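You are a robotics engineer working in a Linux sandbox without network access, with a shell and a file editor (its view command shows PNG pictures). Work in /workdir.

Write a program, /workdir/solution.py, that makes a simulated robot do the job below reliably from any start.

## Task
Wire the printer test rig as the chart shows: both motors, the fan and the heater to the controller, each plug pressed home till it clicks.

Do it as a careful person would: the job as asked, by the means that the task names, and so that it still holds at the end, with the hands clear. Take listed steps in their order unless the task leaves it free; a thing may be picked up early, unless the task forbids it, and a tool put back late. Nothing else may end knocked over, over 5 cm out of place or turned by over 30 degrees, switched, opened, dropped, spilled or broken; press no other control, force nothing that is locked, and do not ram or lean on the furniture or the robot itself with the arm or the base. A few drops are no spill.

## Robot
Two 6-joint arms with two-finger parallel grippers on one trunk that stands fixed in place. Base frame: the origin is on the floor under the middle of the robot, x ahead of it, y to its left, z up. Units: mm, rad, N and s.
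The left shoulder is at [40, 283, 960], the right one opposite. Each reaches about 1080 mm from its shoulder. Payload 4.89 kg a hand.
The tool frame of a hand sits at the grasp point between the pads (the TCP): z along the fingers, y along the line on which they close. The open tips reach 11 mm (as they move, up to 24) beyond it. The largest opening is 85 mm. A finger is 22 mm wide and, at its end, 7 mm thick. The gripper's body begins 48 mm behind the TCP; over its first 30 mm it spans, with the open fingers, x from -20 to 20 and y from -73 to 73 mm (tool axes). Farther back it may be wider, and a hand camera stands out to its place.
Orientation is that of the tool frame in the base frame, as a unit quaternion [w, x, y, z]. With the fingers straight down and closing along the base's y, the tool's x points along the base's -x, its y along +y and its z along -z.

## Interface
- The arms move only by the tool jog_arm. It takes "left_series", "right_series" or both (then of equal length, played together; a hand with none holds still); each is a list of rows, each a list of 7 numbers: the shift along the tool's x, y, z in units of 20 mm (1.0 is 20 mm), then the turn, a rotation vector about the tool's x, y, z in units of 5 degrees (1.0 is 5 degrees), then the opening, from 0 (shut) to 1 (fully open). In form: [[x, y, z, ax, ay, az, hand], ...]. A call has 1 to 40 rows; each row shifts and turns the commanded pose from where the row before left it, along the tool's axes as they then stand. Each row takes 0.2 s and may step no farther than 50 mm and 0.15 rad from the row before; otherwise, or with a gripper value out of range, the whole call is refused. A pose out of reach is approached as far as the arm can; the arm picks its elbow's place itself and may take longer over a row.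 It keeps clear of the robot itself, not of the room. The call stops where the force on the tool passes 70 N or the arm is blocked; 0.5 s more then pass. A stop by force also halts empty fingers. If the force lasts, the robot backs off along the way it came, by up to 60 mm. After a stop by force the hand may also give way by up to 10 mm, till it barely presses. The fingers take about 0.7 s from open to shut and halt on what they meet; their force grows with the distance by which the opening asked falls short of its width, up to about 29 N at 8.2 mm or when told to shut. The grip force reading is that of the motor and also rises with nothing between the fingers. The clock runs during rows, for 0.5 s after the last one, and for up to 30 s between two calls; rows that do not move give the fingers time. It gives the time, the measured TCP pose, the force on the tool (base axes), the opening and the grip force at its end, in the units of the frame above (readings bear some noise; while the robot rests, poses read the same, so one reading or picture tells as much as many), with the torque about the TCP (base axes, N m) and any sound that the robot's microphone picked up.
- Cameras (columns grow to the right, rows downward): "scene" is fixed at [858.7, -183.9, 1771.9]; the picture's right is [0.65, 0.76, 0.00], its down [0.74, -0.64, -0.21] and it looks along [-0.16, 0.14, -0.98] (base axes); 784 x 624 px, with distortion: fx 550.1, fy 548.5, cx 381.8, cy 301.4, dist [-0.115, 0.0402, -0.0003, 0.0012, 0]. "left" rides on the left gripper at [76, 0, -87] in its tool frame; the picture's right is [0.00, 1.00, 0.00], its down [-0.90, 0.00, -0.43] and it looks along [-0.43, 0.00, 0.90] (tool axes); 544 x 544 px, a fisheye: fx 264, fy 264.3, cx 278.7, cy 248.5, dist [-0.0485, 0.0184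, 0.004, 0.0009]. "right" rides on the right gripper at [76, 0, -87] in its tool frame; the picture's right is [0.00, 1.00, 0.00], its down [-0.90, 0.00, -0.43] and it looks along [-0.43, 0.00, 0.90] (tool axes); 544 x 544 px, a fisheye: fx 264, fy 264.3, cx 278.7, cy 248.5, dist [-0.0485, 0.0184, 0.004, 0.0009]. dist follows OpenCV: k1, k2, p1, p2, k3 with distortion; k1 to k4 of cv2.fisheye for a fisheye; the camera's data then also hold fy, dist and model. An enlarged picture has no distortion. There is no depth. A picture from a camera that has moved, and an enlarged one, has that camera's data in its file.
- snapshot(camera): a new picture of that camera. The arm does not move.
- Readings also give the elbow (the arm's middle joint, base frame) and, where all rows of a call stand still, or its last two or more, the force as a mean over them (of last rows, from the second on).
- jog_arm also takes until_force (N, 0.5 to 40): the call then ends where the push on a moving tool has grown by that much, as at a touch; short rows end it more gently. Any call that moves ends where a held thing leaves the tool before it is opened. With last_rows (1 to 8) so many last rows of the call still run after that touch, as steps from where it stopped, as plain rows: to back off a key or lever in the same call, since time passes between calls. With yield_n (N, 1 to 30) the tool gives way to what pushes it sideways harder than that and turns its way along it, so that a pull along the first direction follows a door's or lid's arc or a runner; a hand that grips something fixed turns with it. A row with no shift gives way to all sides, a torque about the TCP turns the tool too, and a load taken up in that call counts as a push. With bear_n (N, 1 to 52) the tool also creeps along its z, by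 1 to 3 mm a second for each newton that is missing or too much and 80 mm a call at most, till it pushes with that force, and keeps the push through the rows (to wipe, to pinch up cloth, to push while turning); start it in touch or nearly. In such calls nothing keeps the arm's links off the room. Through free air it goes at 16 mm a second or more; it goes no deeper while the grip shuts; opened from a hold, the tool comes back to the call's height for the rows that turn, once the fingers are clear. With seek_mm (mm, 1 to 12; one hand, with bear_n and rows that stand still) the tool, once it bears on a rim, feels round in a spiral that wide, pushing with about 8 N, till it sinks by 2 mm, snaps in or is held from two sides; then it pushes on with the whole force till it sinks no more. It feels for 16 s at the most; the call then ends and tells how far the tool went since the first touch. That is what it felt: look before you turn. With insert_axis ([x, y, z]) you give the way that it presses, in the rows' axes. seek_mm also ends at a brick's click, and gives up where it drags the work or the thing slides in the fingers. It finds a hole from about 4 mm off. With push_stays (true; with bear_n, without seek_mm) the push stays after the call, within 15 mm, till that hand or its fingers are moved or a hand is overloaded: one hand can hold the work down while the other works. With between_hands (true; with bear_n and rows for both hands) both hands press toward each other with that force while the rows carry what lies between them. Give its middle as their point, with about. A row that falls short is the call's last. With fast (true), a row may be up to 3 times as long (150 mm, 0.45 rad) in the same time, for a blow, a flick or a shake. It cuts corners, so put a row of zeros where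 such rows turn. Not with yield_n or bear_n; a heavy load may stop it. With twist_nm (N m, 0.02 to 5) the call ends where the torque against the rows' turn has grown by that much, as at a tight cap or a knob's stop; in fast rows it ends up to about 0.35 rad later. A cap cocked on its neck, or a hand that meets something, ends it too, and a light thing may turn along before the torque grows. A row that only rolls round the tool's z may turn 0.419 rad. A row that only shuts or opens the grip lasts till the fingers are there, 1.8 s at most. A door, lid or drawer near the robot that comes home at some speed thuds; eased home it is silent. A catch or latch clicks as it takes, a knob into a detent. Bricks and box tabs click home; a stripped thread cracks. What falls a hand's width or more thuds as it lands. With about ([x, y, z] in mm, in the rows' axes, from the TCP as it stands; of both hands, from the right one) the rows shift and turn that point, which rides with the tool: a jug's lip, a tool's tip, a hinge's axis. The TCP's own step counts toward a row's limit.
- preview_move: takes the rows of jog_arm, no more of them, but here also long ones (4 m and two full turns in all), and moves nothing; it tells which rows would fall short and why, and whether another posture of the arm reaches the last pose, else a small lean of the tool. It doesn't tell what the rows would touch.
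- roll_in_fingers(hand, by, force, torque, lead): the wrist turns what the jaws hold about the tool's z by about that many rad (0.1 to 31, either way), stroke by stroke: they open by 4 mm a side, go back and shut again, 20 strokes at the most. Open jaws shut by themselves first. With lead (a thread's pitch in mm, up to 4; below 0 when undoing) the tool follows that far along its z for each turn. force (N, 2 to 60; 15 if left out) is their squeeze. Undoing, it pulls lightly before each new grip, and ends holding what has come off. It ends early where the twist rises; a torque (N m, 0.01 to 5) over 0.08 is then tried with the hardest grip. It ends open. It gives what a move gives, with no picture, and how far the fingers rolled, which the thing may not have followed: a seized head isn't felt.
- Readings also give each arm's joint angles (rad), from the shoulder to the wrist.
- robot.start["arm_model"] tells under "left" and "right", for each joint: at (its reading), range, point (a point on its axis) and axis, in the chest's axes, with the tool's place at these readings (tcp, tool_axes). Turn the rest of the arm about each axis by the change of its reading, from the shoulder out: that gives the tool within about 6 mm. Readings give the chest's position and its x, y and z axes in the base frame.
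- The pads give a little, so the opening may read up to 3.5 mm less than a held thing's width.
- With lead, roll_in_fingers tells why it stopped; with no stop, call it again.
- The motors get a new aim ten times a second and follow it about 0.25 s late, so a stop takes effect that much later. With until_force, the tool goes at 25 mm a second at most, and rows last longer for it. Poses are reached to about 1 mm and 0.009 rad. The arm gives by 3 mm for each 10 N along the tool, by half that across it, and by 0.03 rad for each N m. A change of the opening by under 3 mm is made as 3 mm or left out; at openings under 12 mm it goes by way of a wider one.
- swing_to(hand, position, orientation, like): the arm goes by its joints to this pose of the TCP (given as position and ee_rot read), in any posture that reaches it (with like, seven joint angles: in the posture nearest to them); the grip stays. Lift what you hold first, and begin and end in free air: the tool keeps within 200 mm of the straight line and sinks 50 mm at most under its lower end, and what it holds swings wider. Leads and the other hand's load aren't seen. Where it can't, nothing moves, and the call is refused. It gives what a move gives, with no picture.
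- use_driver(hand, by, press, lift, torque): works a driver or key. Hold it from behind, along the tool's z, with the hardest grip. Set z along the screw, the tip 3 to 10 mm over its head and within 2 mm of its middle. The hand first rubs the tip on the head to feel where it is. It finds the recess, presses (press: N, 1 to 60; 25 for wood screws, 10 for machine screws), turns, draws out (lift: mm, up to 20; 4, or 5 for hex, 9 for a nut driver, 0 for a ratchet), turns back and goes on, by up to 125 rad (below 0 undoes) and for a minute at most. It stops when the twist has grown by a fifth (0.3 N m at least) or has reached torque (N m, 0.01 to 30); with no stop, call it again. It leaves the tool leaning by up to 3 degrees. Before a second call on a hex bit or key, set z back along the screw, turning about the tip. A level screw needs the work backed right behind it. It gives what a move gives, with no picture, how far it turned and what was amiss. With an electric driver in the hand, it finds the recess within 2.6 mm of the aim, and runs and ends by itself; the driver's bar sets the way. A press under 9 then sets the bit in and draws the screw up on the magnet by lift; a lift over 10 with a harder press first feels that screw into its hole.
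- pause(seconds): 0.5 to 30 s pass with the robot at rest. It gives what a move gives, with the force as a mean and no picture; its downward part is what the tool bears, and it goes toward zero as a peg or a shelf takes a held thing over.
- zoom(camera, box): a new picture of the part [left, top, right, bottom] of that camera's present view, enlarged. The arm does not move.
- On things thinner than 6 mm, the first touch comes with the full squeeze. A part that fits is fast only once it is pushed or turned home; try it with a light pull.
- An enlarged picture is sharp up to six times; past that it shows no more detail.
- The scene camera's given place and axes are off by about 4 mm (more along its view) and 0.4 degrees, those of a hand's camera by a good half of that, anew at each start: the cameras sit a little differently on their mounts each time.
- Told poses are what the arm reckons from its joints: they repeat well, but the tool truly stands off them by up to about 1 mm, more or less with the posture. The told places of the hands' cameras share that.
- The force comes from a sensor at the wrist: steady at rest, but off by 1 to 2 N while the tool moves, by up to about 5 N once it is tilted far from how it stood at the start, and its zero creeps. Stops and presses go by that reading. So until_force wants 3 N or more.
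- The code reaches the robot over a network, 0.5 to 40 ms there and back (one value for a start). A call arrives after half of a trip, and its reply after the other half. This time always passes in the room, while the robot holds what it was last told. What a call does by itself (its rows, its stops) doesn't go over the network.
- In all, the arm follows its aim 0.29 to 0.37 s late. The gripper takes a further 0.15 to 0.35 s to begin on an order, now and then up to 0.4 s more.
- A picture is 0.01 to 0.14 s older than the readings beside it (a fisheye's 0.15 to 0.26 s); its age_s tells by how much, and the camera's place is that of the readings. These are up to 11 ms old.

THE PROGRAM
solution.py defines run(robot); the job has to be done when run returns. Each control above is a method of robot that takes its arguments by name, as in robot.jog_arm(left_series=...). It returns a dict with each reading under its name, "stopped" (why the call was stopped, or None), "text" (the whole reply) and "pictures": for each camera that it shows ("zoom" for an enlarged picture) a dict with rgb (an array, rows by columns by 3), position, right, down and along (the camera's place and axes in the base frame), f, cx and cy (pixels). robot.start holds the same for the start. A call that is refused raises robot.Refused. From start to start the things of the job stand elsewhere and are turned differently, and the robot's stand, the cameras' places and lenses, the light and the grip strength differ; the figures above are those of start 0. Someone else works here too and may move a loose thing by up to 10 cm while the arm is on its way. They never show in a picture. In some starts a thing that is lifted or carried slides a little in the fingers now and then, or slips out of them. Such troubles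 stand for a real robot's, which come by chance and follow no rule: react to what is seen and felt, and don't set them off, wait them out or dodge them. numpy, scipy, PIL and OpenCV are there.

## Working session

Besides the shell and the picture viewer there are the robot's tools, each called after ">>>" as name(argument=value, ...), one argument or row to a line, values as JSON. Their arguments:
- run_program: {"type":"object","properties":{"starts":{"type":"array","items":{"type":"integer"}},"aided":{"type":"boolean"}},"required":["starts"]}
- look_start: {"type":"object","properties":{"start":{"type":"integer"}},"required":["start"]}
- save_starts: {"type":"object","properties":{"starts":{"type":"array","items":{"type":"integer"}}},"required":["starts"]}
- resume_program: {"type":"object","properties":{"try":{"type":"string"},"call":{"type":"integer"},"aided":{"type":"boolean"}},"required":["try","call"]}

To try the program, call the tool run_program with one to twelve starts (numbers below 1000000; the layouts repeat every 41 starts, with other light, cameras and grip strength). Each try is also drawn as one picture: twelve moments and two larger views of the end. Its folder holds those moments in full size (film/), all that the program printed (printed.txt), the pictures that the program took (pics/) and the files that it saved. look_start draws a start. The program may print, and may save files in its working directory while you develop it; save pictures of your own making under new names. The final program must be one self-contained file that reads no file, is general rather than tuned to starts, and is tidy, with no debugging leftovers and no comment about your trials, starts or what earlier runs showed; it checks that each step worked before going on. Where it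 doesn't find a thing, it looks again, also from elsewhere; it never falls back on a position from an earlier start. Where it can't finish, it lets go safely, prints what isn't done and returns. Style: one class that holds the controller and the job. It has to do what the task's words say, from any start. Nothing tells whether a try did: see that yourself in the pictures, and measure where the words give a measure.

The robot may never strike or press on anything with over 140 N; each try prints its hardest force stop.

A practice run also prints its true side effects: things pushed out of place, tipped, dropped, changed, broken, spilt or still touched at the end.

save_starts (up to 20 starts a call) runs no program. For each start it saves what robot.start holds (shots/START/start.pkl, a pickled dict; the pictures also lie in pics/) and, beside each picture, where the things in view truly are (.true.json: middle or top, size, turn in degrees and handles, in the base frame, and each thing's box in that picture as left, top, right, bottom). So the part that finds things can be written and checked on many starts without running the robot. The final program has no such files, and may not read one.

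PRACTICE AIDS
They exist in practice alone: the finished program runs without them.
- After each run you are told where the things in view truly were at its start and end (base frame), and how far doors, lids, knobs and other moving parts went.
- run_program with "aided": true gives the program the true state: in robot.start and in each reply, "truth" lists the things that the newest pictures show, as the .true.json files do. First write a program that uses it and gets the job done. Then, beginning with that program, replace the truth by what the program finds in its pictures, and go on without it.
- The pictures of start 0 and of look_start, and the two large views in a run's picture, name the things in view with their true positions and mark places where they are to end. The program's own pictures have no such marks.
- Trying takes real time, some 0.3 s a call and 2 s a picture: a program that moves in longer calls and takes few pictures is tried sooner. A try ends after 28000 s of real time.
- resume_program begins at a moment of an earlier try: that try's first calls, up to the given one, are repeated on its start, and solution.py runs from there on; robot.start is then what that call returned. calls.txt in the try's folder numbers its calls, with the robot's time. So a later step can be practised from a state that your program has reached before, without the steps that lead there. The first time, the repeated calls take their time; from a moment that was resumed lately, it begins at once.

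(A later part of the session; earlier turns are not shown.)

```bash
cd /workdir && cat build.sh && wc -l src/* && cat src/a_head.py
```

```text
#!/bin/bash
cd /workdir
cat src/a_head.py src/b_funcs.py src/c_class.py > core.py
if [ "$1" = final ]; then cp core.py solution.py; else cat core.py src/z_debug.py > solution.py; fi
python3 -m py_compile solution.py
  223 src/a_head.py
  193 src/b_funcs.py
  450 src/c_class.py
   77 src/z_debug.py
  943 total
"""Wires the printer test rig with the right arm, guided by its hand camera.

Each plug is gripped on the bench from behind at a slant, stood upright over its socket
and pressed in till it clicks. Units are mm, rad and N; a pose is a 4x4 matrix.

Rig frame: origin on the controller's top in the middle of the socket row, x along the row
toward the heater, y toward the chart, z up.
Plug frame: origin in the middle of the body's front face, z toward the tip, x along the
long side of a flat nose.
"""
import itertools

import cv2
import numpy as np
from scipy.ndimage import map_coordinates
from scipy.optimize import least_squares
from scipy.spatial.transform import Rotation

UP = np.array([0.0, 0.0, 1.0])

# The arm and its hand.
UPPER_ARM, FOREARM, SIDE_STEP, WRIST_LINK, HAND_LENGTH = 425.0, 392.0, 134.0, 100.0, 242.0
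FULL_OPENING, PAD_REACH, PAD_HALF_WIDTH = 85.0, 24.0, 11.0
PICK_OPENING = 30.0

# The rig, in its own frame. The chart's rows run in the order of DEVICES.
BENCH_HEIGHT, RIG_HEIGHT = 740.0, 40.0
DEVICES = {
    "X motor": {"kind": "flat", "controller": -60.0, "device": -235.0},
    "Y motor": {"kind": "flat", "controller": -20.0, "device": -150.0},
    "fan": {"kind": "round", "controller": 20.0, "device": 150.0},
    "heater": {"kind": "round", "controller": 60.0, "device": 235.0},
}
SOCKETS = [(device, end) for device in DEVICES for end in ("controller", "device")]
RIG_BOXES = [
    ((-287, -42, -40), (287, 122, -29)),
    ((-84, -31, -40), (84, 96, 0)),
    ((-36, 30, 0), (36, 64, 12)),
    *(((x - 25, -31, -40), (x + 25, 21, 0)) for x in (-235, -150, 150, 235)),
    *(((x - 24, 48, -40), (x + 24, 100, 32)) for x in (-235, -150)),
    *(((x - 27, 46, -40), (x + 27, 102, 2)) for x in (150, 235)),
]
HOT_LABEL = [(x, y, z) for x in (212, 258) for y in (58, 90) for z in (-22, 2)]
CHART_FOOT, CHART_SLOPE, CHART_TOP = 140.0, 0.48, 240.0

# The plugs: half sizes of the body, and lengths along the axis.
PLUGS = {
    "flat": {"half": (7.5, 8.0), "body": 24.0, "nose": 13.0},
    "round": {"half": (6.06, 7.0), "body": 24.0, "nose": 10.0},
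}
# Hue range in degrees, least saturation and full chroma, once the bench is made white.
COLOURS = {
    "red": (-22, 18, 0.36, 0.26),
    "green": (85, 165, 0.2, 0.16),
    "blue": (205, 245, 0.27, 0.2),
    "yellow": (41.5, 66, 0.45, 0.36),
}


def unit(vector):
    return np.asarray(vector, float) / np.linalg.norm(vector)


def pose_of(position=(0, 0, 0), turn=(0, 0, 0)):
    """A pose from a position and a rotation vector or matrix."""
    pose = np.eye(4)
    pose[:3, :3] = turn if np.ndim(turn) == 2 else Rotation.from_rotvec(turn).as_matrix()
    pose[:3, 3] = position
    return pose


def pose_along(position, z_axis, x_hint):
    """A pose with the given z axis whose x axis lies nearest to the hint."""
    z = unit(z_axis)
    y = unit(np.cross(z, x_hint))
    return pose_of(position, np.stack([np.cross(y, z), y, z], axis=1))


def shifted(pose, shift):
    return pose_of(shift) @ pose


def apply(pose, points):
    return np.asarray(points, float) @ pose[:3, :3].T + pose[:3, 3]


def difference(start, end):
    """Shift and rotation vector from one pose to another, in the first one's axes."""
    step = np.linalg.inv(start) @ end
    return np.r_[step[:3, 3], Rotation.from_matrix(step[:3, :3]).as_rotvec()]


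def heading(angle):
    return np.array([np.cos(angle), np.sin(angle), 0.0])


def project(view, points):
    """Pixels of base frame points. A view is a picture's dict with the camera's pose added."""
    x, y, z = np.moveaxis(apply(np.linalg.inv(view["pose"]), points), -1, 0)
    if view.get("model") == "fisheye":
        radius = np.maximum(np.hypot(x, y), 1e-9)
        angle = np.arctan2(radius, z)
        scale = angle * np.polyval([*view["dist"][::-1], 1], angle ** 2) / radius
        u, v = x * scale, y * scale
    else:
        u, v = x / np.maximum(z, 1.0), y / np.maximum(z, 1.0)
        if view.get("model") == "radial":
            k1, k2, p1, p2, k3 = view["dist"]
            r2 = np.minimum(u * u + v * v, 2.0)
            gain = np.polyval([k3, k2, k1, 1], r2)
            u, v = (u * gain + 2 * p1 * u * v + p2 * (r2 + 2 * u * u),
                    v * gain + 2 * p2 * u * v + p1 * (r2 + 2 * v * v))
    return np.stack([view["cx"] + view["f"] * u, view["cy"] + view.get("fy", view["f"]) * v], -1)


def plane_grid(half_x, half_y, step):
    """Points of the plane z = 0 round the origin; rows run along y, columns along x."""
    x, y = (np.arange(-round(half / step), round(half / step) + 1) * step
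            for half in (half_x, half_y))
    return np.stack([*np.meshgrid(x, y), np.zeros((len(y), len(x)))], -1)


def rectify(view, points, image=None):
    """What the view shows at a grid of base frame points."""
    pixels = project(view, points).astype(np.float32)
    source = view["rgb"] if image is None else image
    return cv2.remap(source, pixels[..., 0], pixels[..., 1], cv2.INTER_LINEAR)


def colour_mask(view, colour):
    """How strongly each pixel shows the colour of that lead, from 0 to 1."""
    low, high, least, full = COLOURS[colour]
    rgb = cv2.GaussianBlur(view["rgb"].astype(np.float32), (0, 0), 0.8) / view["white"]
    hue, saturation, value = cv2.split(cv2.cvtColor(rgb.astype(np.float32), cv2.COLOR_RGB2HSV))
    mask = ((hue - low) % 360 < high - low) & (saturation > least) & (saturation * value > 0.05)
    return mask * np.minimum(saturation * value / full, 1)


def ring(radius, z, count=16):
    angles = np.arange(count) * 2 * np.pi / count
    return np.stack([radius * np.sin(angles), radius * np.cos(angles), np.full(count, z)], 1)


def plug_parts(kind):
    """Corners of a plug's coloured convex parts: body, strain relief and a stub of cord."""
    (high, wide), back = PLUGS[kind]["half"], -PLUGS[kind]["body"]
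    if kind == "flat":
        edge = 1.5
        body = np.array([(sx * (high - cx), sy * (wide - cy), z + sz * cz)
                         for sx in (-1, 1) for sy in (-1, 1) for z, sz in ((0, -1), (back, 1))
                         for cx, cy, cz in edge * (1 - np.eye(3))])
    else:
        body = np.vstack([ring(wide, 0, 6), ring(wide, back + 1.5, 6), ring(wide - 1.5, back, 6)])
    relief = np.vstack([ring(3.9, back), ring(2.7, back - 9.6)])
    return body, relief, np.vstack([ring(2.0, back - 9), ring(3.0, back - 16)])


def plug_outline(view, pose, parts):
    """Points of the plug frame on the outline that the view should show, with their normals."""
    pixels = [project(view, apply(pose, part)).astype(np.float32) for part in parts]
    orders = [cv2.convexHull(corners, returnPoints=False)[:, 0] for corners in pixels]
    points, normals = [], []
    for index in (0, 1):
        others = [pixels[k][orders[k]] for k in range(3) if k != index]
        for a, b in zip(orders[index], np.roll(orders[index], -1)):
            start, end = parts[index][a], parts[index][b]
            along = pixels[index][b] - pixels[index][a]
            count = max(1, int(np.linalg.norm(end - start) / 1.2))
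            for share in (np.arange(count) + 0.5) / count:
                at = tuple(map(float, pixels[index][a] + share * along))
                if all(cv2.pointPolygonTest(hull, at, True) < -3 for hull in others):
                    points.append(start + share * (end - start))
                    normals.append(unit([along[1], -along[0]]))
    return np.array(points).reshape(-1, 3), np.array(normals).reshape(-1, 2)


def edges_near(view, mask, pixels, normals, reach):
    """Distance along each normal to the nearest place where the mask ends; NaN for none."""
    steps = np.arange(-np.ceil(reach) - 4, np.ceil(reach) + 4.1, 0.5)
    lines = pixels[:, None] + steps[:, None] * normals[:, None]
    where = [lines[..., 1], lines[..., 0]]
    inside = map_coordinates(mask, where, order=1) > 0.5
    ends = inside[:, :-1] & ~inside[:, 1:] & (abs(steps[:-1]) <= reach)
    ends &= ((lines > 2) & (lines < np.array(mask.shape[::-1]) - 3)).all(-1)[:, 1:]
    nearest = np.where(ends, abs(steps[:-1]), np.inf).argmin(1)
    colours = np.stack([map_coordinates(view["smooth"][..., c], where, order=1) for c in range(3)])
    change = np.linalg.norm(np.diff(colours, axis=2), axis=0) ** 4 + 1e-9
    change *= abs(np.arange(len(steps) - 1) - nearest[:, None]) <= 5
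    found = change @ (steps[:-1] + 0.25) / change.sum(1)
    return np.where(ends.any(1), found, np.nan)


def fit_plug(views, colour, kind, guess, spread):
    """Fits a plug's outline to the views; gives the pose and the share of outline matched.

    spread tells how far each of the six parts of the pose may lie from the guess.
    """
    parts, pose, matched = plug_parts(kind), guess, 0.0
    masks = [np.sign(colour_mask(view, colour)) for view in views]
    for reach in (5, 4, 3, 2, 1.5, 1, 0.8, 0.8):
        rows, gaps, total = [], [], 0
        for view, mask in zip(views, masks):
            points, normals = plug_outline(view, pose, parts)
            scale = view["f"] / np.linalg.norm(pose[:3, 3] - view["pose"][:3, 3])
            pixels = project(view, apply(pose, points))
            gap = edges_near(view, mask, pixels, normals, reach * scale) / scale
            nudged = [project(view, apply(pose @ pose_of(d[:3], d[3:]), points))
                      for d in np.eye(6) * 1e-3]
            slopes = ((np.array(nudged) - pixels) * normals).sum(-1).T / (1e-3 * scale)
            rows.append(slopes[np.isfinite(gap)])
            gaps.append(gap[np.isfinite(gap)])
            total += len(points)
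        rows, gaps = np.vstack(rows), np.concatenate(gaps)
        if len(gaps) < 12:
            return guess, 0.0
        step, prior = np.zeros(6), np.diag(1 / np.asarray(spread, float) ** 2)
        for _ in range(4):
            weights = 1 / ((0.3 * reach) ** 2 + (gaps - rows @ step) ** 2) / 3
            step = np.linalg.solve((rows.T * weights) @ rows + prior,
                                   (rows.T * weights) @ gaps - prior @ difference(guess, pose))
        pose = pose @ pose_of(step[:3], step[3:])
        matched = np.sum(abs(gaps - rows @ step) < 0.45) / total
    return pose, matched
```

```bash
cd /workdir && cat src/b_funcs.py
```

```text
def find_plugs(view, colour, frame, half_x, half_y, step, hidden=()):
    """Plugs of a colour that lie in the frame's plane, best first, as (score, pose) pairs.

    hidden lists sets of points whose hulls are left out of the picture.
    """
    mask = colour_mask(view, colour)
    for points in hidden:
        pixels = np.clip(project(view, points), -2000, 2000).astype(np.int32)
        cv2.fillConvexPoly(mask, cv2.convexHull(pixels), 0)
    grid = plane_grid(half_x, half_y, step)
    flat = rectify(view, apply(frame, grid), mask)
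    disc = cv2.getStructuringElement(cv2.MORPH_ELLIPSE, (int(32 / step),) * 2)
    flat[cv2.dilate(cv2.erode(flat, disc), disc, iterations=2) > 0.2] = 0
    patch = plane_grid(30, 15, 1.5).reshape(-1, 3)
    along, across = patch[:, 0], abs(patch[:, 1])
    parts = ((abs(along) < 10) & (across < 5),
             (along < -14) & (across < 2),
             (along > 17) & (along < 28) & (across < 5),
             (along > -26) & (along < 16) & (across > 11))
    weights = sum(weight * part / part.sum() for weight, part in zip((0.7, 0.3, -0.3, -0.8), parts))
    angles, found = np.radians(np.arange(0, 360, 5)), []
    turned = np.array([apply(pose_of(turn=angle * UP), patch) for angle in angles])
    for _ in range(8):
        bulk = cv2.GaussianBlur(flat, (0, 0), 5.5 / step)
        if bulk.max() < 0.5:
            break
        middle = grid[np.unravel_index(bulk.argmax(), bulk.shape)]
        cells = (turned + middle - grid[0, 0]) / step
        scores = map_coordinates(flat, [cells[..., 1], cells[..., 0]], order=1) @ weights
        direction = unit(sum(heading(angle) for angle in angles[scores > scores.max() - 0.01]))
        plug = pose_along(middle + 12.5 * direction, direction, UP)
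        local = apply(np.linalg.inv(plug), grid)
        flat[(abs(local[..., 1]) < 10) & (abs(local[..., 2] + 16) < 20)] = 0
        if scores.max() > 0.5:
            found.append((float(scores.max()), frame @ plug))
    return sorted(found, key=lambda hit: -hit[0])


def middle_of(plug):
    return apply(plug, [0, 0, -12])


def over_rig(place):
    low, high = RIG_BOXES[0]
    return low[0] < place[0] < high[0] and low[1] < place[1] < high[1]


def crossing(starts, ends):
    """The point nearest to several lines."""
    across = [np.eye(3) - np.outer(*[unit(b - a)] * 2) for a, b in zip(starts, ends)]
    return np.linalg.solve(sum(across), sum(m @ a for m, a in zip(across, starts)))


def find_rig(view, centre, half_x, half_y):
    """The rig by its four white blocks and dark controller, as (score, pose)."""
    step = 2.5
    grid = plane_grid(half_x + 330, half_y + 150, step) + centre
    blue = rectify(view, grid)[..., 2].astype(np.float32)
    seen, light = (blue > 0).astype(np.float32), np.log(blue + 20)
    patch, best = plane_grid(300, 140, step), (-np.inf, None)
    for angle in np.radians(np.arange(-12, 12.1, 1.5)):
        x, y = abs(patch @ heading(angle)), patch @ heading(angle + np.pi / 2)
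        row = abs(y + 5) < 22
        blocks, box, gaps, shown = (
            cv2.filter2D(image, -1, (part / part.sum()).astype(np.float32))
            for image, part in ((light, row & (abs(abs(x - 192.5) - 42.5) < 22)),
                                (light, (x < 76) & (abs(y - 30) < 58)),
                                (light, row & ((abs(x - 192) < 12) | (abs(x - 103) < 14))),
                                (seen, row & (x < 260))))
        score = (np.minimum(blocks - box, blocks - gaps) + 0.3 * (blocks - box)) * (shown > 0.99)
        score *= (abs(grid - centre)[..., :2] <= (half_x, half_y)).all(-1)
        if score.max() > best[0]:
            at = np.unravel_index(score.argmax(), score.shape)
            best = (float(score.max()), pose_of(grid[at], angle * UP))
    return best


def socket_rim(kind):
    """Points on both edges of a socket's metal rim, each with its normal."""
    rim = []
    for grow in (0.0, 0.7):
        if kind == "flat":
            a, b = 6.3 + grow, 4.4 + grow
            for share, side in itertools.product(np.linspace(-0.9, 0.9, 12), (-1, 1)):
                rim += [(share * a, side * b, 0, 1), (side * a, share * b, 1, 0)]
        else:
            rim += [(*(3.2 + grow) * n[:2], *n[:2]) for n in ring(1, 0, 48)]
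    return rim


def find_sockets(view, sockets, reach):
    """How far some sockets, given as (pose, kind), lie off together; None where no rim stands out."""
    step, border = 0.15, 60
    grid = plane_grid(reach + border * step, reach + border * step, step)
    size = len(grid) - 2 * border
    total = np.zeros((size, size), np.float32)
    for pose, kind in sockets:
        grey = rectify(view, apply(pose, grid)).astype(np.float32).mean(2)
        slope_y, slope_x = np.gradient(cv2.GaussianBlur(np.log(grey + 15), (0, 0), 1.2))
        score = np.zeros_like(total)
        for x, y, normal_x, normal_y in socket_rim(kind):
            top, left = border + round(y / step), border + round(x / step)
            part = np.s_[top:top + size, left:left + size]
            score += np.sqrt(abs(slope_x[part] * normal_x + slope_y[part] * normal_y))
        score = cv2.GaussianBlur(score, (0, 0), 1) * (grey[border:-border, border:-border] > 0)
        total += score if len(sockets) == 1 else cv2.dilate(score, np.ones((15, 15)))
    row, column = np.unravel_index(total.argmax(), total.shape)
    if total.max() <= 1.6 * np.percentile(total, 25):
        return None
    return grid[row + border, column + border]


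def find_bar(mask):
    """The middle and slope of the longest thin, nearly level stripe in a mask; None for none."""
    _, labels, stats, _ = cv2.connectedComponentsWithStats((mask > 0.4).astype(np.uint8))
    for label in np.argsort(-stats[1:, cv2.CC_STAT_WIDTH]) + 1:
        rows, columns = np.nonzero(labels == label)
        if np.ptp(columns) > 30:
            line = np.polyfit(columns, rows, 1)
            if abs(line[0]) < 0.5 and np.std(rows - np.polyval(line, columns)) < 2.5:
                return columns.mean(), rows.mean(), line[0]
    return None


def arm_pose(joints):
    """The tool's pose about the arm's foot, and the places of its elbow and wrist joints."""
    pan, lift, bend, pitch, swing, roll = joints
    out, side = heading(pan), heading(pan + np.pi / 2)
    elbow = UPPER_ARM * (np.sin(lift) * out + np.cos(lift) * UP)
    forearm_end = elbow + FOREARM * (np.sin(lift + bend) * out + np.cos(lift + bend) * UP)
    link = np.cos(lift + bend - pitch) * out - np.sin(lift + bend - pitch) * UP
    first = forearm_end + SIDE_STEP * side
    second = first + WRIST_LINK * link
    z = np.cos(swing) * side + np.sin(swing) * np.cross(side, link)
    x = -np.cos(roll) * link - np.sin(roll) * np.cross(z, link)
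    return pose_along(second + HAND_LENGTH * z, z, x), (elbow, forearm_end, first, second)


def arm_joints(pose):
    """The joint angles for a tool pose about the arm's foot; None where it is near a limit."""
    x, z = pose[:3, 0], pose[:3, 2]
    second = pose[:3, 3] - HAND_LENGTH * z
    distance = np.hypot(*second[:2])
    if distance < 2 * SIDE_STEP:
        return None
    pan = np.arctan2(second[1], second[0]) - np.arcsin(SIDE_STEP / distance)
    out, side = heading(pan), heading(pan + np.pi / 2)
    if abs(z @ side) > 0.96:
        return None
    link = unit(np.cross(z, side))
    end = second - WRIST_LINK * link
    cosine = (((end @ out) ** 2 + end[2] ** 2 - UPPER_ARM ** 2 - FOREARM ** 2)
              / (2 * UPPER_ARM * FOREARM))
    if not np.cos(2.78) < cosine < np.cos(0.2):
        return None
    bend = np.arccos(cosine)
    lift = (np.arctan2(end @ out, end[2])
            - np.arctan2(FOREARM * np.sin(bend), UPPER_ARM + FOREARM * cosine))
    pitch = lift + bend - np.arctan2(-link[2], link @ out)
    roll = np.arctan2(-x @ np.cross(z, link), -x @ link)
    if abs(roll) > 3.02 or not -1.1 < pitch < 4.7:
        return None
    return np.array([pan, lift, bend, pitch, np.arccos(z @ side), roll])


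def hand_spheres(opening):
    """Spheres (x, y, z, radius) in the tool frame that cover the hand, with some room."""
    gap, spheres = opening / 2, []
    for side, edge in itertools.product((-1, 1), (-1, 1)):
        spheres += [(edge * 9.5, side * (gap + y), z, 2.0)
                    for y in (1.5, 5.5) for z in (22.5, 14, 4, -12)]
        spheres += [(edge * 5, side * (gap + 11), z, 4.0) for z in (14.5, 4, -8)]
        spheres += [(edge * 8, side * (gap + 15 + share * (43 - gap)), -24 - 46 * share, 11.0)
                    for share in (0, 0.33, 0.67, 1)]
        spheres += [(edge * 9, side * 14, z, 14.0) for z in (-45, -65)]
        spheres += [(edge * 8 - 42, side * 12, z, 10.0) for z in (-88, -103, -118)]
    spheres += [(0, 0, z, 44.0) for z in range(-105, -280, -25)]
    return np.array(spheres + [(81, 0, -101, 25.0), (52, 0, -116, 14.0)])


def plug_in_tool(kind, slant, height):
    """Where a plug sits in the hand when it is taken from behind at a slant.

    The pads' lowest corners lie height over the plug's underside, and their foremost corners
    far enough behind its front face for it to seat.
    """
    tool = pose_of(turn=(0, -slant, 0))
    low = apply(tool, [-PAD_HALF_WIDTH, 0, PAD_REACH])[0]
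    front = apply(tool, [PAD_HALF_WIDTH, 0, PAD_REACH])[2]
    tool[:3, 3] = (height - PLUGS[kind]["half"][0] - low, 0, -4.5 - front)
    return np.linalg.inv(tool)
```

```bash
cd /workdir && cat src/c_class.py
```

```text
class Setback(Exception):
    """A step did not work out and has to be tried afresh."""


class RigWirer:
    """Holds the robot's controls and what is known of the rig, and does the job."""

    def __init__(self, robot):
        self.robot = robot
        self.reading = robot.start
        self.sounds = []
        self.opening = FULL_OPENING
        self.steady = True
        self.foot = np.add(robot.start["chest position"],
                           robot.start["arm_model"]["right"]["point"][0])
        self.lens = robot.start["pictures"]["right"]
        self.mount = np.linalg.inv(self.tool()) @ self.told_pose(self.lens)
        self.mount_error = np.eye(4)
        self.white = np.ones(3)
        self.rig = None
        self.colours = {}
        self.seated = set()
        self.loose = {}

    # Moving

    def call(self, control, **arguments):
        self.reading = getattr(self.robot, control)(**arguments)
        self.sounds += [line for line in self.reading["text"].splitlines() if "heard" in line]
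        self.steady = control == "pause"
        return self.reading["stopped"]

    def tool(self, hand="right"):
        w, x, y, z = self.reading[hand + "_ee_rot"]
        return pose_of(self.reading[hand + "_position"], Rotation.from_quat([x, y, z, w]).as_matrix())

    def joints(self):
        return np.delete(self.reading["right_joint angles"], 2)

    def force(self):
        return np.array(self.reading["right_contact_force"])

    def follow(self, poses, step=35.0, hand="right", **options):
        """Takes the tool through the poses in short rows; tells why it stopped, if it did."""
        rows, last = [], self.tool(hand)
        grip = self.opening / FULL_OPENING if hand == "right" else 1.0
        for pose in poses:
            change = difference(last, pose)
            count = int(max(np.linalg.norm(change[:3]) / step, np.linalg.norm(change[3:]) / 0.14)) + 1
            for index in range(count):
                shift = Rotation.from_rotvec(change[3:] * index / count).inv().apply(change[:3])
                rows.append([*(shift / count / 20).tolist(),
                             *(np.degrees(change[3:]) / count / 5).tolist(), grip])
            last = pose
        for first in range(0, len(rows), 40):
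            stopped = self.call("jog_arm", **{hand + "_series": rows[first:first + 40]}, **options)
            if stopped:
                return stopped
        return None

    def set_fingers(self, opening):
        self.opening = opening
        self.call("jog_arm", right_series=[[0, 0, 0, 0, 0, 0, opening / FULL_OPENING]] * 4)

    def solve(self, pose):
        return arm_joints(shifted(pose, -self.foot))

    def obstacles(self):
        boxes = list(RIG_BOXES)
        boxes += [((x - 9, -9, 0), (x + 9, 9, 38))
                  for x in (DEVICES[device][end] for device, end in self.seated)]
        boxes += [((-2000, -2000, -200), (2000, 2000, -RIG_HEIGHT)),
                  ((480, -2000, -200), (2000, 2000, 40))]
        return np.array(boxes, float)

    def room(self, pose, opening=None):
        """How far arm and hand stay off bench, rig and chart at a pose; -inf out of reach."""
        joints = self.solve(pose)
        if joints is None:
            return -np.inf
        hand = hand_spheres(self.opening if opening is None else opening)
        elbow, forearm_end, first, second = arm_pose(joints)[1]
        links = np.vstack([np.linspace(elbow, forearm_end, 8), np.linspace(forearm_end, first, 3),
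                           np.linspace(first, second, 3)]) + self.foot
        centres = np.vstack([apply(pose, hand[:, :3]), links])
        radii = np.r_[hand[:, 3], np.full(len(links), 70.0)]
        if self.rig is None:
            return np.min(centres[:, 2] - radii) - BENCH_HEIGHT
        centres, boxes = apply(np.linalg.inv(self.rig), centres), self.obstacles()
        beyond = np.maximum(boxes[:, 0] - centres[:, None], centres[:, None] - boxes[:, 1])
        gaps = np.linalg.norm(np.maximum(beyond, 0), axis=-1) + np.minimum(beyond.max(-1), 0)
        before = (CHART_FOOT + CHART_SLOPE * (centres[:, 2] + RIG_HEIGHT) - centres[:, 1]) * 0.9
        chart = np.maximum(before, centres[:, 2] - CHART_TOP)
        return np.min(np.minimum(gaps.min(1), chart) - radii)

    def route(self, start, end, straight):
        """Poses between two others that turn the joints evenly, the TCP on a line if straight."""
        first = self.solve(start)
        first = self.joints() if first is None else first
        last = self.solve(end)
        count = int(max(np.linalg.norm(difference(start, end)[:3]) / 34, abs(last - first).max() / 0.12)) + 1
        poses = []
        for share in np.arange(1, count) / count:
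            pose = shifted(arm_pose(first + share * (last - first))[0], self.foot)
            if straight:
                pose[:3, 3] = start[:3, 3] + share * (end[:3, 3] - start[:3, 3])
            poses.append(pose)
        return poses + [end]

    def move(self, goal, **options):
        """Goes to a pose on a way that is clear of everything, rising first if need be."""
        start = self.tool()
        if self.solve(goal) is None:
            raise Setback("a pose is out of reach")
        least = min(8.0, self.room(start), self.room(goal)) - 1
        for rise, straight in itertools.product((0, 50, 120), (True, False)):
            above = [shifted(pose, rise * UP) for pose in (start, goal)]
            if rise and any(self.solve(pose) is None for pose in above):
                continue
            poses = self.route(*above, straight)
            poses = [above[0], *poses, goal] if rise else poses
            joints = [self.solve(pose) for pose in poses]
            if (all(self.room(pose) >= max(least, -20) for pose in poses)
                    and all(abs(a - b).max() < 0.6 for a, b in zip(joints, joints[1:]))):
                stopped = self.follow(poses, **options)
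                if stopped or np.linalg.norm(difference(self.tool(), goal)[:3]) > 6:
                    raise Setback(f"the arm did not get through: {stopped}")
                return
        raise Setback("no clear way for the arm")

    def park_left_arm(self):
        start = self.tool("left")
        raised = shifted(start, max(0.0, 1200 - start[2, 3]) * UP)
        self.follow([raised, pose_of((400, 650, 1200), start[:3, :3])], hand="left")

    # Looking

    @staticmethod
    def told_pose(picture):
        return pose_along(picture["position"], picture["along"], picture["right"])

    def view_of(self, picture, error):
        told = self.told_pose(picture)
        smooth = cv2.GaussianBlur(picture["rgb"].astype(np.float32), (0, 0), 1.0)
        return dict(picture, told=told, pose=told @ error, white=self.white, smooth=smooth)

    def look(self, target=None, radius=None):
        """A picture from the hand: whole, or enlarged round a target."""
        if not self.steady:
            self.call("pause", seconds=0.5)
        if target is None:
            return self.view_of(self.robot.snapshot(camera="right")["pictures"]["right"], self.mount_error)
        camera = dict(self.lens, pose=self.tool() @ self.mount @ self.mount_error)
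        half = max(45.0, self.lens["f"] * radius / np.linalg.norm(target - camera["pose"][:3, 3]))
        size = np.array(self.lens["rgb"].shape[1::-1])
        middle = np.clip(project(camera, target), half + 1, size - half - 1)
        box = np.r_[middle - half, middle + half].round().astype(int).tolist()
        return self.view_of(self.robot.zoom(camera="right", box=box)["pictures"]["zoom"], self.mount_error)

    def aim(self, target, distance, facing, lean=0.0):
        """Brings the camera to where it sees the target clear of the fingers.

        As near as the arm allows, the camera is on the side of the hand that faces the given
        way, and the fingers lean toward that side by lean.
        """
        outward = unit((target - self.foot) * (1, 1, 0))
        choices = []
        for turn, tilt in itertools.product(np.radians(np.arange(-180, 180, 15)),
                                            np.radians(np.arange(-20, 61, 10))):
            side = heading(facing + turn)
            wish = pose_along((0, 0, 0), np.sin(lean) * side - np.cos(lean) * UP, side)
            pose = pose_of(turn=tilt * np.cross(outward, UP)) @ wish
            ray = pose[:3, :3] @ unit([-0.15, 0, 1])
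            pose[:3, 3] = target - distance * ray - pose[:3, :3] @ self.mount[:3, 3]
            choices.append((abs(turn) + 2 * abs(tilt), len(choices), pose))
        for _, _, pose in sorted(choices):
            if self.room(pose) > 15:
                return self.move(pose)
        raise Setback("no place for the camera")

    def on_rig(self, x, y, z=0.0):
        return self.rig @ pose_of((x, y, z))

    def socket_pose(self, socket):
        return self.on_rig(DEVICES[socket[0]][socket[1]], 0)

    def locate_rig(self):
        """Finds the rig roughly: in the fixed camera's picture, else from the hand."""
        centre = np.array([680.0, 70.0, BENCH_HEIGHT + RIG_HEIGHT])
        for side in (None, 0, -150, 150):
            if side is None:
                picture = self.robot.snapshot(camera="scene")["pictures"]["scene"]
                view = self.view_of(picture, np.eye(4))
            else:
                self.aim(centre + (0, side - 100, 0), 450, np.pi)
                view = self.look()
            score, pose = find_rig(view, centre, 250, 280)
            if score > 0.55:
                self.rig = pose
                if self.survey_sockets():
                    return
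                self.rig = None
        raise Setback("the rig is not to be found")

    def survey_sockets(self):
        """Measures the sockets from several sides, and with them how the camera sits."""
        sightings = []
        for x, facing, lean, distance in ((-20, 180, 0, 260), (-20, 270, 10, 210), (20, 130, 20, 200),
                                          (192, 200, -25, 230), (20, 180, -30, 180),
                                          (-192, 180, -30, 190), (-192, 300, 15, 200)):
            target = self.on_rig(x, 0)[:3, 3]
            self.aim(target, distance, np.radians(facing), np.radians(lean))
            view = self.look(target, 75)
            near = {socket: (self.socket_pose(socket), DEVICES[socket[0]]["kind"]) for socket in SOCKETS
                    if abs(DEVICES[socket[0]][socket[1]] - x) < 50}
            common = find_sockets(view, near.values(), 8 if len(sightings) > 4 else 30)
            for socket, (pose, kind) in near.items() if common is not None else ():
                offset = find_sockets(view, [(pose @ pose_of(common), kind)], 4)
                if offset is not None:
                    sightings.append((view, socket, project(view, apply(pose, common + offset))))
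            misses = self.adjust(sightings) if sightings else np.zeros(0)
        return np.sum(misses < 1.2) >= 10

    def adjust(self, sightings):
        """Fits the rig's pose and the camera's mount to the sightings; gives their misses in mm."""
        start = self.rig

        def poses(values):
            return start @ pose_of(values[:3], values[3] * UP), pose_of(values[4:7], values[7:])

        def misses(values):
            rig, error = poses(values)
            return np.array([(project(dict(view, pose=view["told"] @ error),
                                      apply(rig, [DEVICES[device][end], 0, 0])) - pixel) * 200 / view["f"]
                             for view, (device, end), pixel in sightings])

        spread = np.array([30, 30, 4, 0.05, 2.5, 2.5, 2.5, 0.005, 0.005, 0.005])
        fit = least_squares(lambda values: np.r_[misses(values).ravel() / 0.5, values / spread],
                            np.zeros(10), x_scale=spread, loss="soft_l1")
        self.rig, self.mount_error = poses(fit.x)
        return np.linalg.norm(misses(fit.x), axis=1)

    def balance_white(self):
        bench = self.on_rig(0, -150, -RIG_HEIGHT)
        self.aim(bench[:3, 3], 330, np.radians(270))
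        self.white = np.median(rectify(self.look(), apply(bench, plane_grid(250, 70, 4))), axis=(0, 1))

    def read_chart(self):
        """Reads which lead goes to which device from the order of the chart's coloured bars."""
        face = self.rig @ pose_along((0, 225, 85), (0, -1, CHART_SLOPE), (1, 0, 0))
        grid = apply(face, plane_grid(300, 140, 2))
        for x in (20, 150, -110, 20):
            target = apply(face, (x, 20, 0))
            self.aim(target, 350, np.radians(270), np.radians(-25))
            view = self.look(target, 180)
            bars = {colour: find_bar(rectify(view, grid, colour_mask(view, colour))) for colour in COLOURS}
            if all(bars.values()) and np.ptp([bar[0] for bar in bars.values()]) < 25:
                slope = np.median([bar[2] for bar in bars.values()])
                downward = sorted(bars, key=lambda colour: slope * bars[colour][0] - bars[colour][1])
                self.colours = dict(zip(DEVICES, downward))
                return
        raise Setback("the chart cannot be read")

    def hidden(self):
        """Coloured things on the rig that are no loose plugs."""
        columns = [apply(self.socket_pose(socket), np.vstack([ring(13, -3), ring(13, 36)]))
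                   for socket in self.seated]
        return columns + [apply(self.rig, HOT_LABEL)]

    def place_of(self, plug):
        return apply(np.linalg.inv(self.rig), middle_of(plug))

    def search(self, device):
        """Looks over the bench from one place after another; yields rough poses of loose plugs."""
        side = np.sign(DEVICES[device]["device"])
        for x, y, facing in ((230, -130, 270), (300, -60, 180), (60, -130, 180), (-200, -130, 270)):
            self.aim(self.on_rig(side * x, y, -RIG_HEIGHT)[:3, 3], 350, np.radians(facing))
            view = self.look()
            bench = self.on_rig(-40, -110, 7 - RIG_HEIGHT)
            hits = [(score - 0.25 * over_rig(self.place_of(plug)), plug) for score, plug in
                    find_plugs(view, self.colours[device], bench, 470, 250, 1.5, self.hidden())]
            hits.sort(key=lambda hit: -hit[0])
            yield [plug for score, plug in hits[:2] if score > hits[0][0] - 0.2]

    def measure(self, device, rough):
        """The pose of a loose plug from two close views; None where they show none."""
        colour, kind = self.colours[device], DEVICES[device]["kind"]
        views, poses = [], [rough]
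        for lean, distance in ((10, 210), (45, 190)):
            axis, middle = poses[-1][:3, 2], middle_of(poses[-1])
            self.aim(middle, distance, np.arctan2(axis[1], axis[0]), np.radians(lean))
            views.append(self.look(middle, 60))
            found = find_plugs(views[-1], colour, pose_of(middle), 60, 60, 0.8, self.hidden())
            if not found:
                return None
            poses.append(min((pose for _, pose in found), key=lambda p: np.linalg.norm(middle_of(p) - middle)))
        middle = crossing([view["pose"][:3, 3] for view in views], [middle_of(p) for p in poses[1:]])
        bench = self.rig[2, 3] - RIG_HEIGHT + PLUGS[kind]["half"][0]
        if abs(middle[2] - bench) < 8:
            guess = shifted(poses[1], (bench - poses[1][2, 3]) * UP)
            pose, matched = fit_plug(views, colour, kind, guess, (0.2, 8, 8, 0.3, 0.005, 0.005))
            if matched > 0.7:
                return pose
        fits = [fit_plug(views, colour, kind,
                         pose_of(middle, poses[1][:3, :3]) @ pose_of(turn=(0, pitch, 0)) @ pose_of((0, 0, 12), roll * UP),
                         (6, 6, 6, 0.4, 0.4, 0.4))
                for pitch in (0, -0.5, 0.5) for roll in (0, -0.5, 0.5)]
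        pose, matched = max(fits, key=lambda fit: fit[1])
        return pose if matched > 0.5 else None

    # Handling plugs

    def seat_pose(self, socket, held, crosswise=False):
        """The tool's pose with the held plug home in the socket; None where the hand has no room."""
        if DEVICES[socket[0]]["kind"] == "round":
            sides = np.arange(270, 179, -10)
        else:
            sides = (270,) if crosswise else (180, 0)
        for side in np.radians(sides):
            pose = self.socket_pose(socket) @ pose_along((0, 0, 0), -UP, heading(side)) @ np.linalg.inv(held)
            if self.room(pose, 26) > 0 and self.room(shifted(pose, 60 * UP), 26) > 0 and self.solve(pose)[2] > 0.35:
                return pose
        return None

    def plan_grasp(self, device, plug, socket):
        """The best tool pose to take the plug by, such that it can go into the socket, if any."""
        kind = DEVICES[device]["kind"]
        if kind == "flat":
            plug = max((plug @ pose_of(turn=k * np.pi / 2 * UP) for k in range(4)), key=lambda p: p[2, 0])
        else:
            plug = pose_along(plug[:3, 3], plug[:3, 2], UP)
        choices = sorted((abs(slant - 35) / 8 + abs(skew) / 4 + height - 1.5, slant, skew, height)
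                         for slant in (25, 30, 35, 40, 45, 50, 55) for skew in (0, -4, 4, -8, 8)
                         for height in (1.5, 3.0, 5.0))
        for _, slant, skew, height in choices:
            held = plug_in_tool(kind, np.radians(slant), height)
            twist = pose_of((0, 0, -14)) @ pose_of(turn=(np.radians(skew), 0, 0)) @ pose_of((0, 0, 14))
            pose = plug @ twist @ np.linalg.inv(held)
            if (self.room(pose, PICK_OPENING) > 0 and self.room(shifted(pose, 40 * UP), PICK_OPENING) > 0
                    and (socket is None or self.seat_pose(socket, held) is not None)):
                return pose, held
        return None

    def take(self, device, plug, grasp):
        """Grips the plug and lifts it; gives its pose in the tool frame."""
        colour, kind = self.colours[device], DEVICES[device]["kind"]
        pose, held = grasp
        self.opening = PICK_OPENING
        self.move(shifted(pose, 30 * UP))
        view = self.look(middle_of(plug), 32)
        seen, matched = fit_plug([view], colour, kind, plug, (0.1, 3, 3, 0.1, 0.003, 0.003))
        if matched < 0.5:
            raise Setback("the plug has been moved")
        pose = shifted(pose, middle_of(seen) - middle_of(plug))
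        self.follow([shifted(pose, 6 * UP)], step=10, until_force=6)
        self.follow([pose], step=2, until_force=4)
        along = (np.linalg.inv(self.tool()) @ seen)[:3, 3]
        self.set_fingers(0)
        held = pose_of((along[0], 0, along[2]), held[:3, :3])
        width = self.reading["right_gripper_width"]
        if not 2 * PLUGS[kind]["half"][0] - 2 < width < 2 * PLUGS[kind]["half"][1] + 1.8:
            raise Setback(f"the fingers closed to {width} mm")
        self.follow([shifted(self.tool(), 50 * UP)], step=15)
        self.check_hold(device, held)
        return held

    def check_hold(self, device, held):
        if self.reading["right_gripper_width"] < 9:
            raise Setback("the plug slipped out")
        self.look(middle_of(self.tool() @ held), 32)
        return held

    def carry(self, goal):
        self.move(goal, step=18)

    def draw_clear(self, held, trailing):
        """Draws a lead's other plug out from beside the rig, lest it be pulled onto it."""
        x, y, _ = self.place_of(trailing)
        if y > -100 and abs(x) > 250:
            for stop in ((np.sign(x) * 290, -170, 90), (np.sign(x) * 10, -200, 90)):
                shift = self.on_rig(*stop)[:3, 3] - middle_of(self.tool() @ held)
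                self.carry(shifted(self.tool(), shift))

    def insert(self, socket, held):
        """Stands the held plug over the socket and presses it home."""
        nose = PLUGS[DEVICES[socket[0]]["kind"]]["nose"]
        seat = self.seat_pose(socket, held)
        self.carry(shifted(seat, 60 * UP - 90 * self.rig[:3, 1]))
        self.check_hold(socket[0], held)
        self.carry(shifted(seat, 45 * UP))
        self.follow([shifted(seat, (nose + 5) * UP)], step=10)
        self.check_hold(socket[0], held)
        self.sounds = []
        self.follow([shifted(seat, -4 * UP)], step=1.5, until_force=7)
        if self.tool()[2, 3] - seat[2, 3] > nose - 2.5:
            down = (self.tool()[:3, :3].T @ -UP).tolist()
            self.call("jog_arm", right_series=[[0] * 7] * 3, bear_n=10, seek_mm=5, insert_axis=down)
        for force in (18, 24):
            if not any("snap" in sound for sound in self.sounds):
                depth = self.tool()[2, 3] - seat[2, 3] + force / 1.8
                self.follow([shifted(self.tool(), -depth * UP)], step=1.2, until_force=force)
        self.check_hold(socket[0], held)
        if not any("snap" in sound for sound in self.sounds):
            raise Setback("the plug did not click")
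        self.seated.add(socket)
        self.set_fingers(28)
        back = self.tool() @ pose_of((0, 0, -45))
        self.follow([back, shifted(back, 60 * UP - 50 * self.rig[:3, 1])], step=15)

    def connect(self, socket):
        device = socket[0]
        first = not any(done[0] == device for done in self.seated)
        for found in self.search(device):
            if first:
                found.sort(key=lambda plug: -self.place_of(plug)[1])
            for rough in found:
                plug = self.measure(device, rough)
                grasp = None if plug is None else self.plan_grasp(device, plug, socket)
                if grasp:
                    held = self.take(device, plug, grasp)
                    for other in found:
                        if first and other is not rough:
                            self.draw_clear(held, other)
                    return self.insert(socket, held)
        raise Setback("no loose plug of that lead can be gripped")

    def do_job(self):
        self.park_left_arm()
        self.locate_rig()
        self.balance_white()
        self.read_chart()
        for socket in ORDER:
            for _ in range(2):
                try:
                    self.connect(socket)
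                    break
                except Setback as setback:
                    print(f"{socket}: {setback}")
                    self.set_fingers(PICK_OPENING)
                    self.follow([shifted(self.tool(), 60 * UP)])


ORDER = [("Y motor", "controller"), ("X motor", "controller"), ("Y motor", "device"), ("X motor", "device"),
         ("fan", "controller"), ("fan", "device"), ("heater", "controller"), ("heater", "device")]


def run(robot):
    RigWirer(robot).do_job()
```

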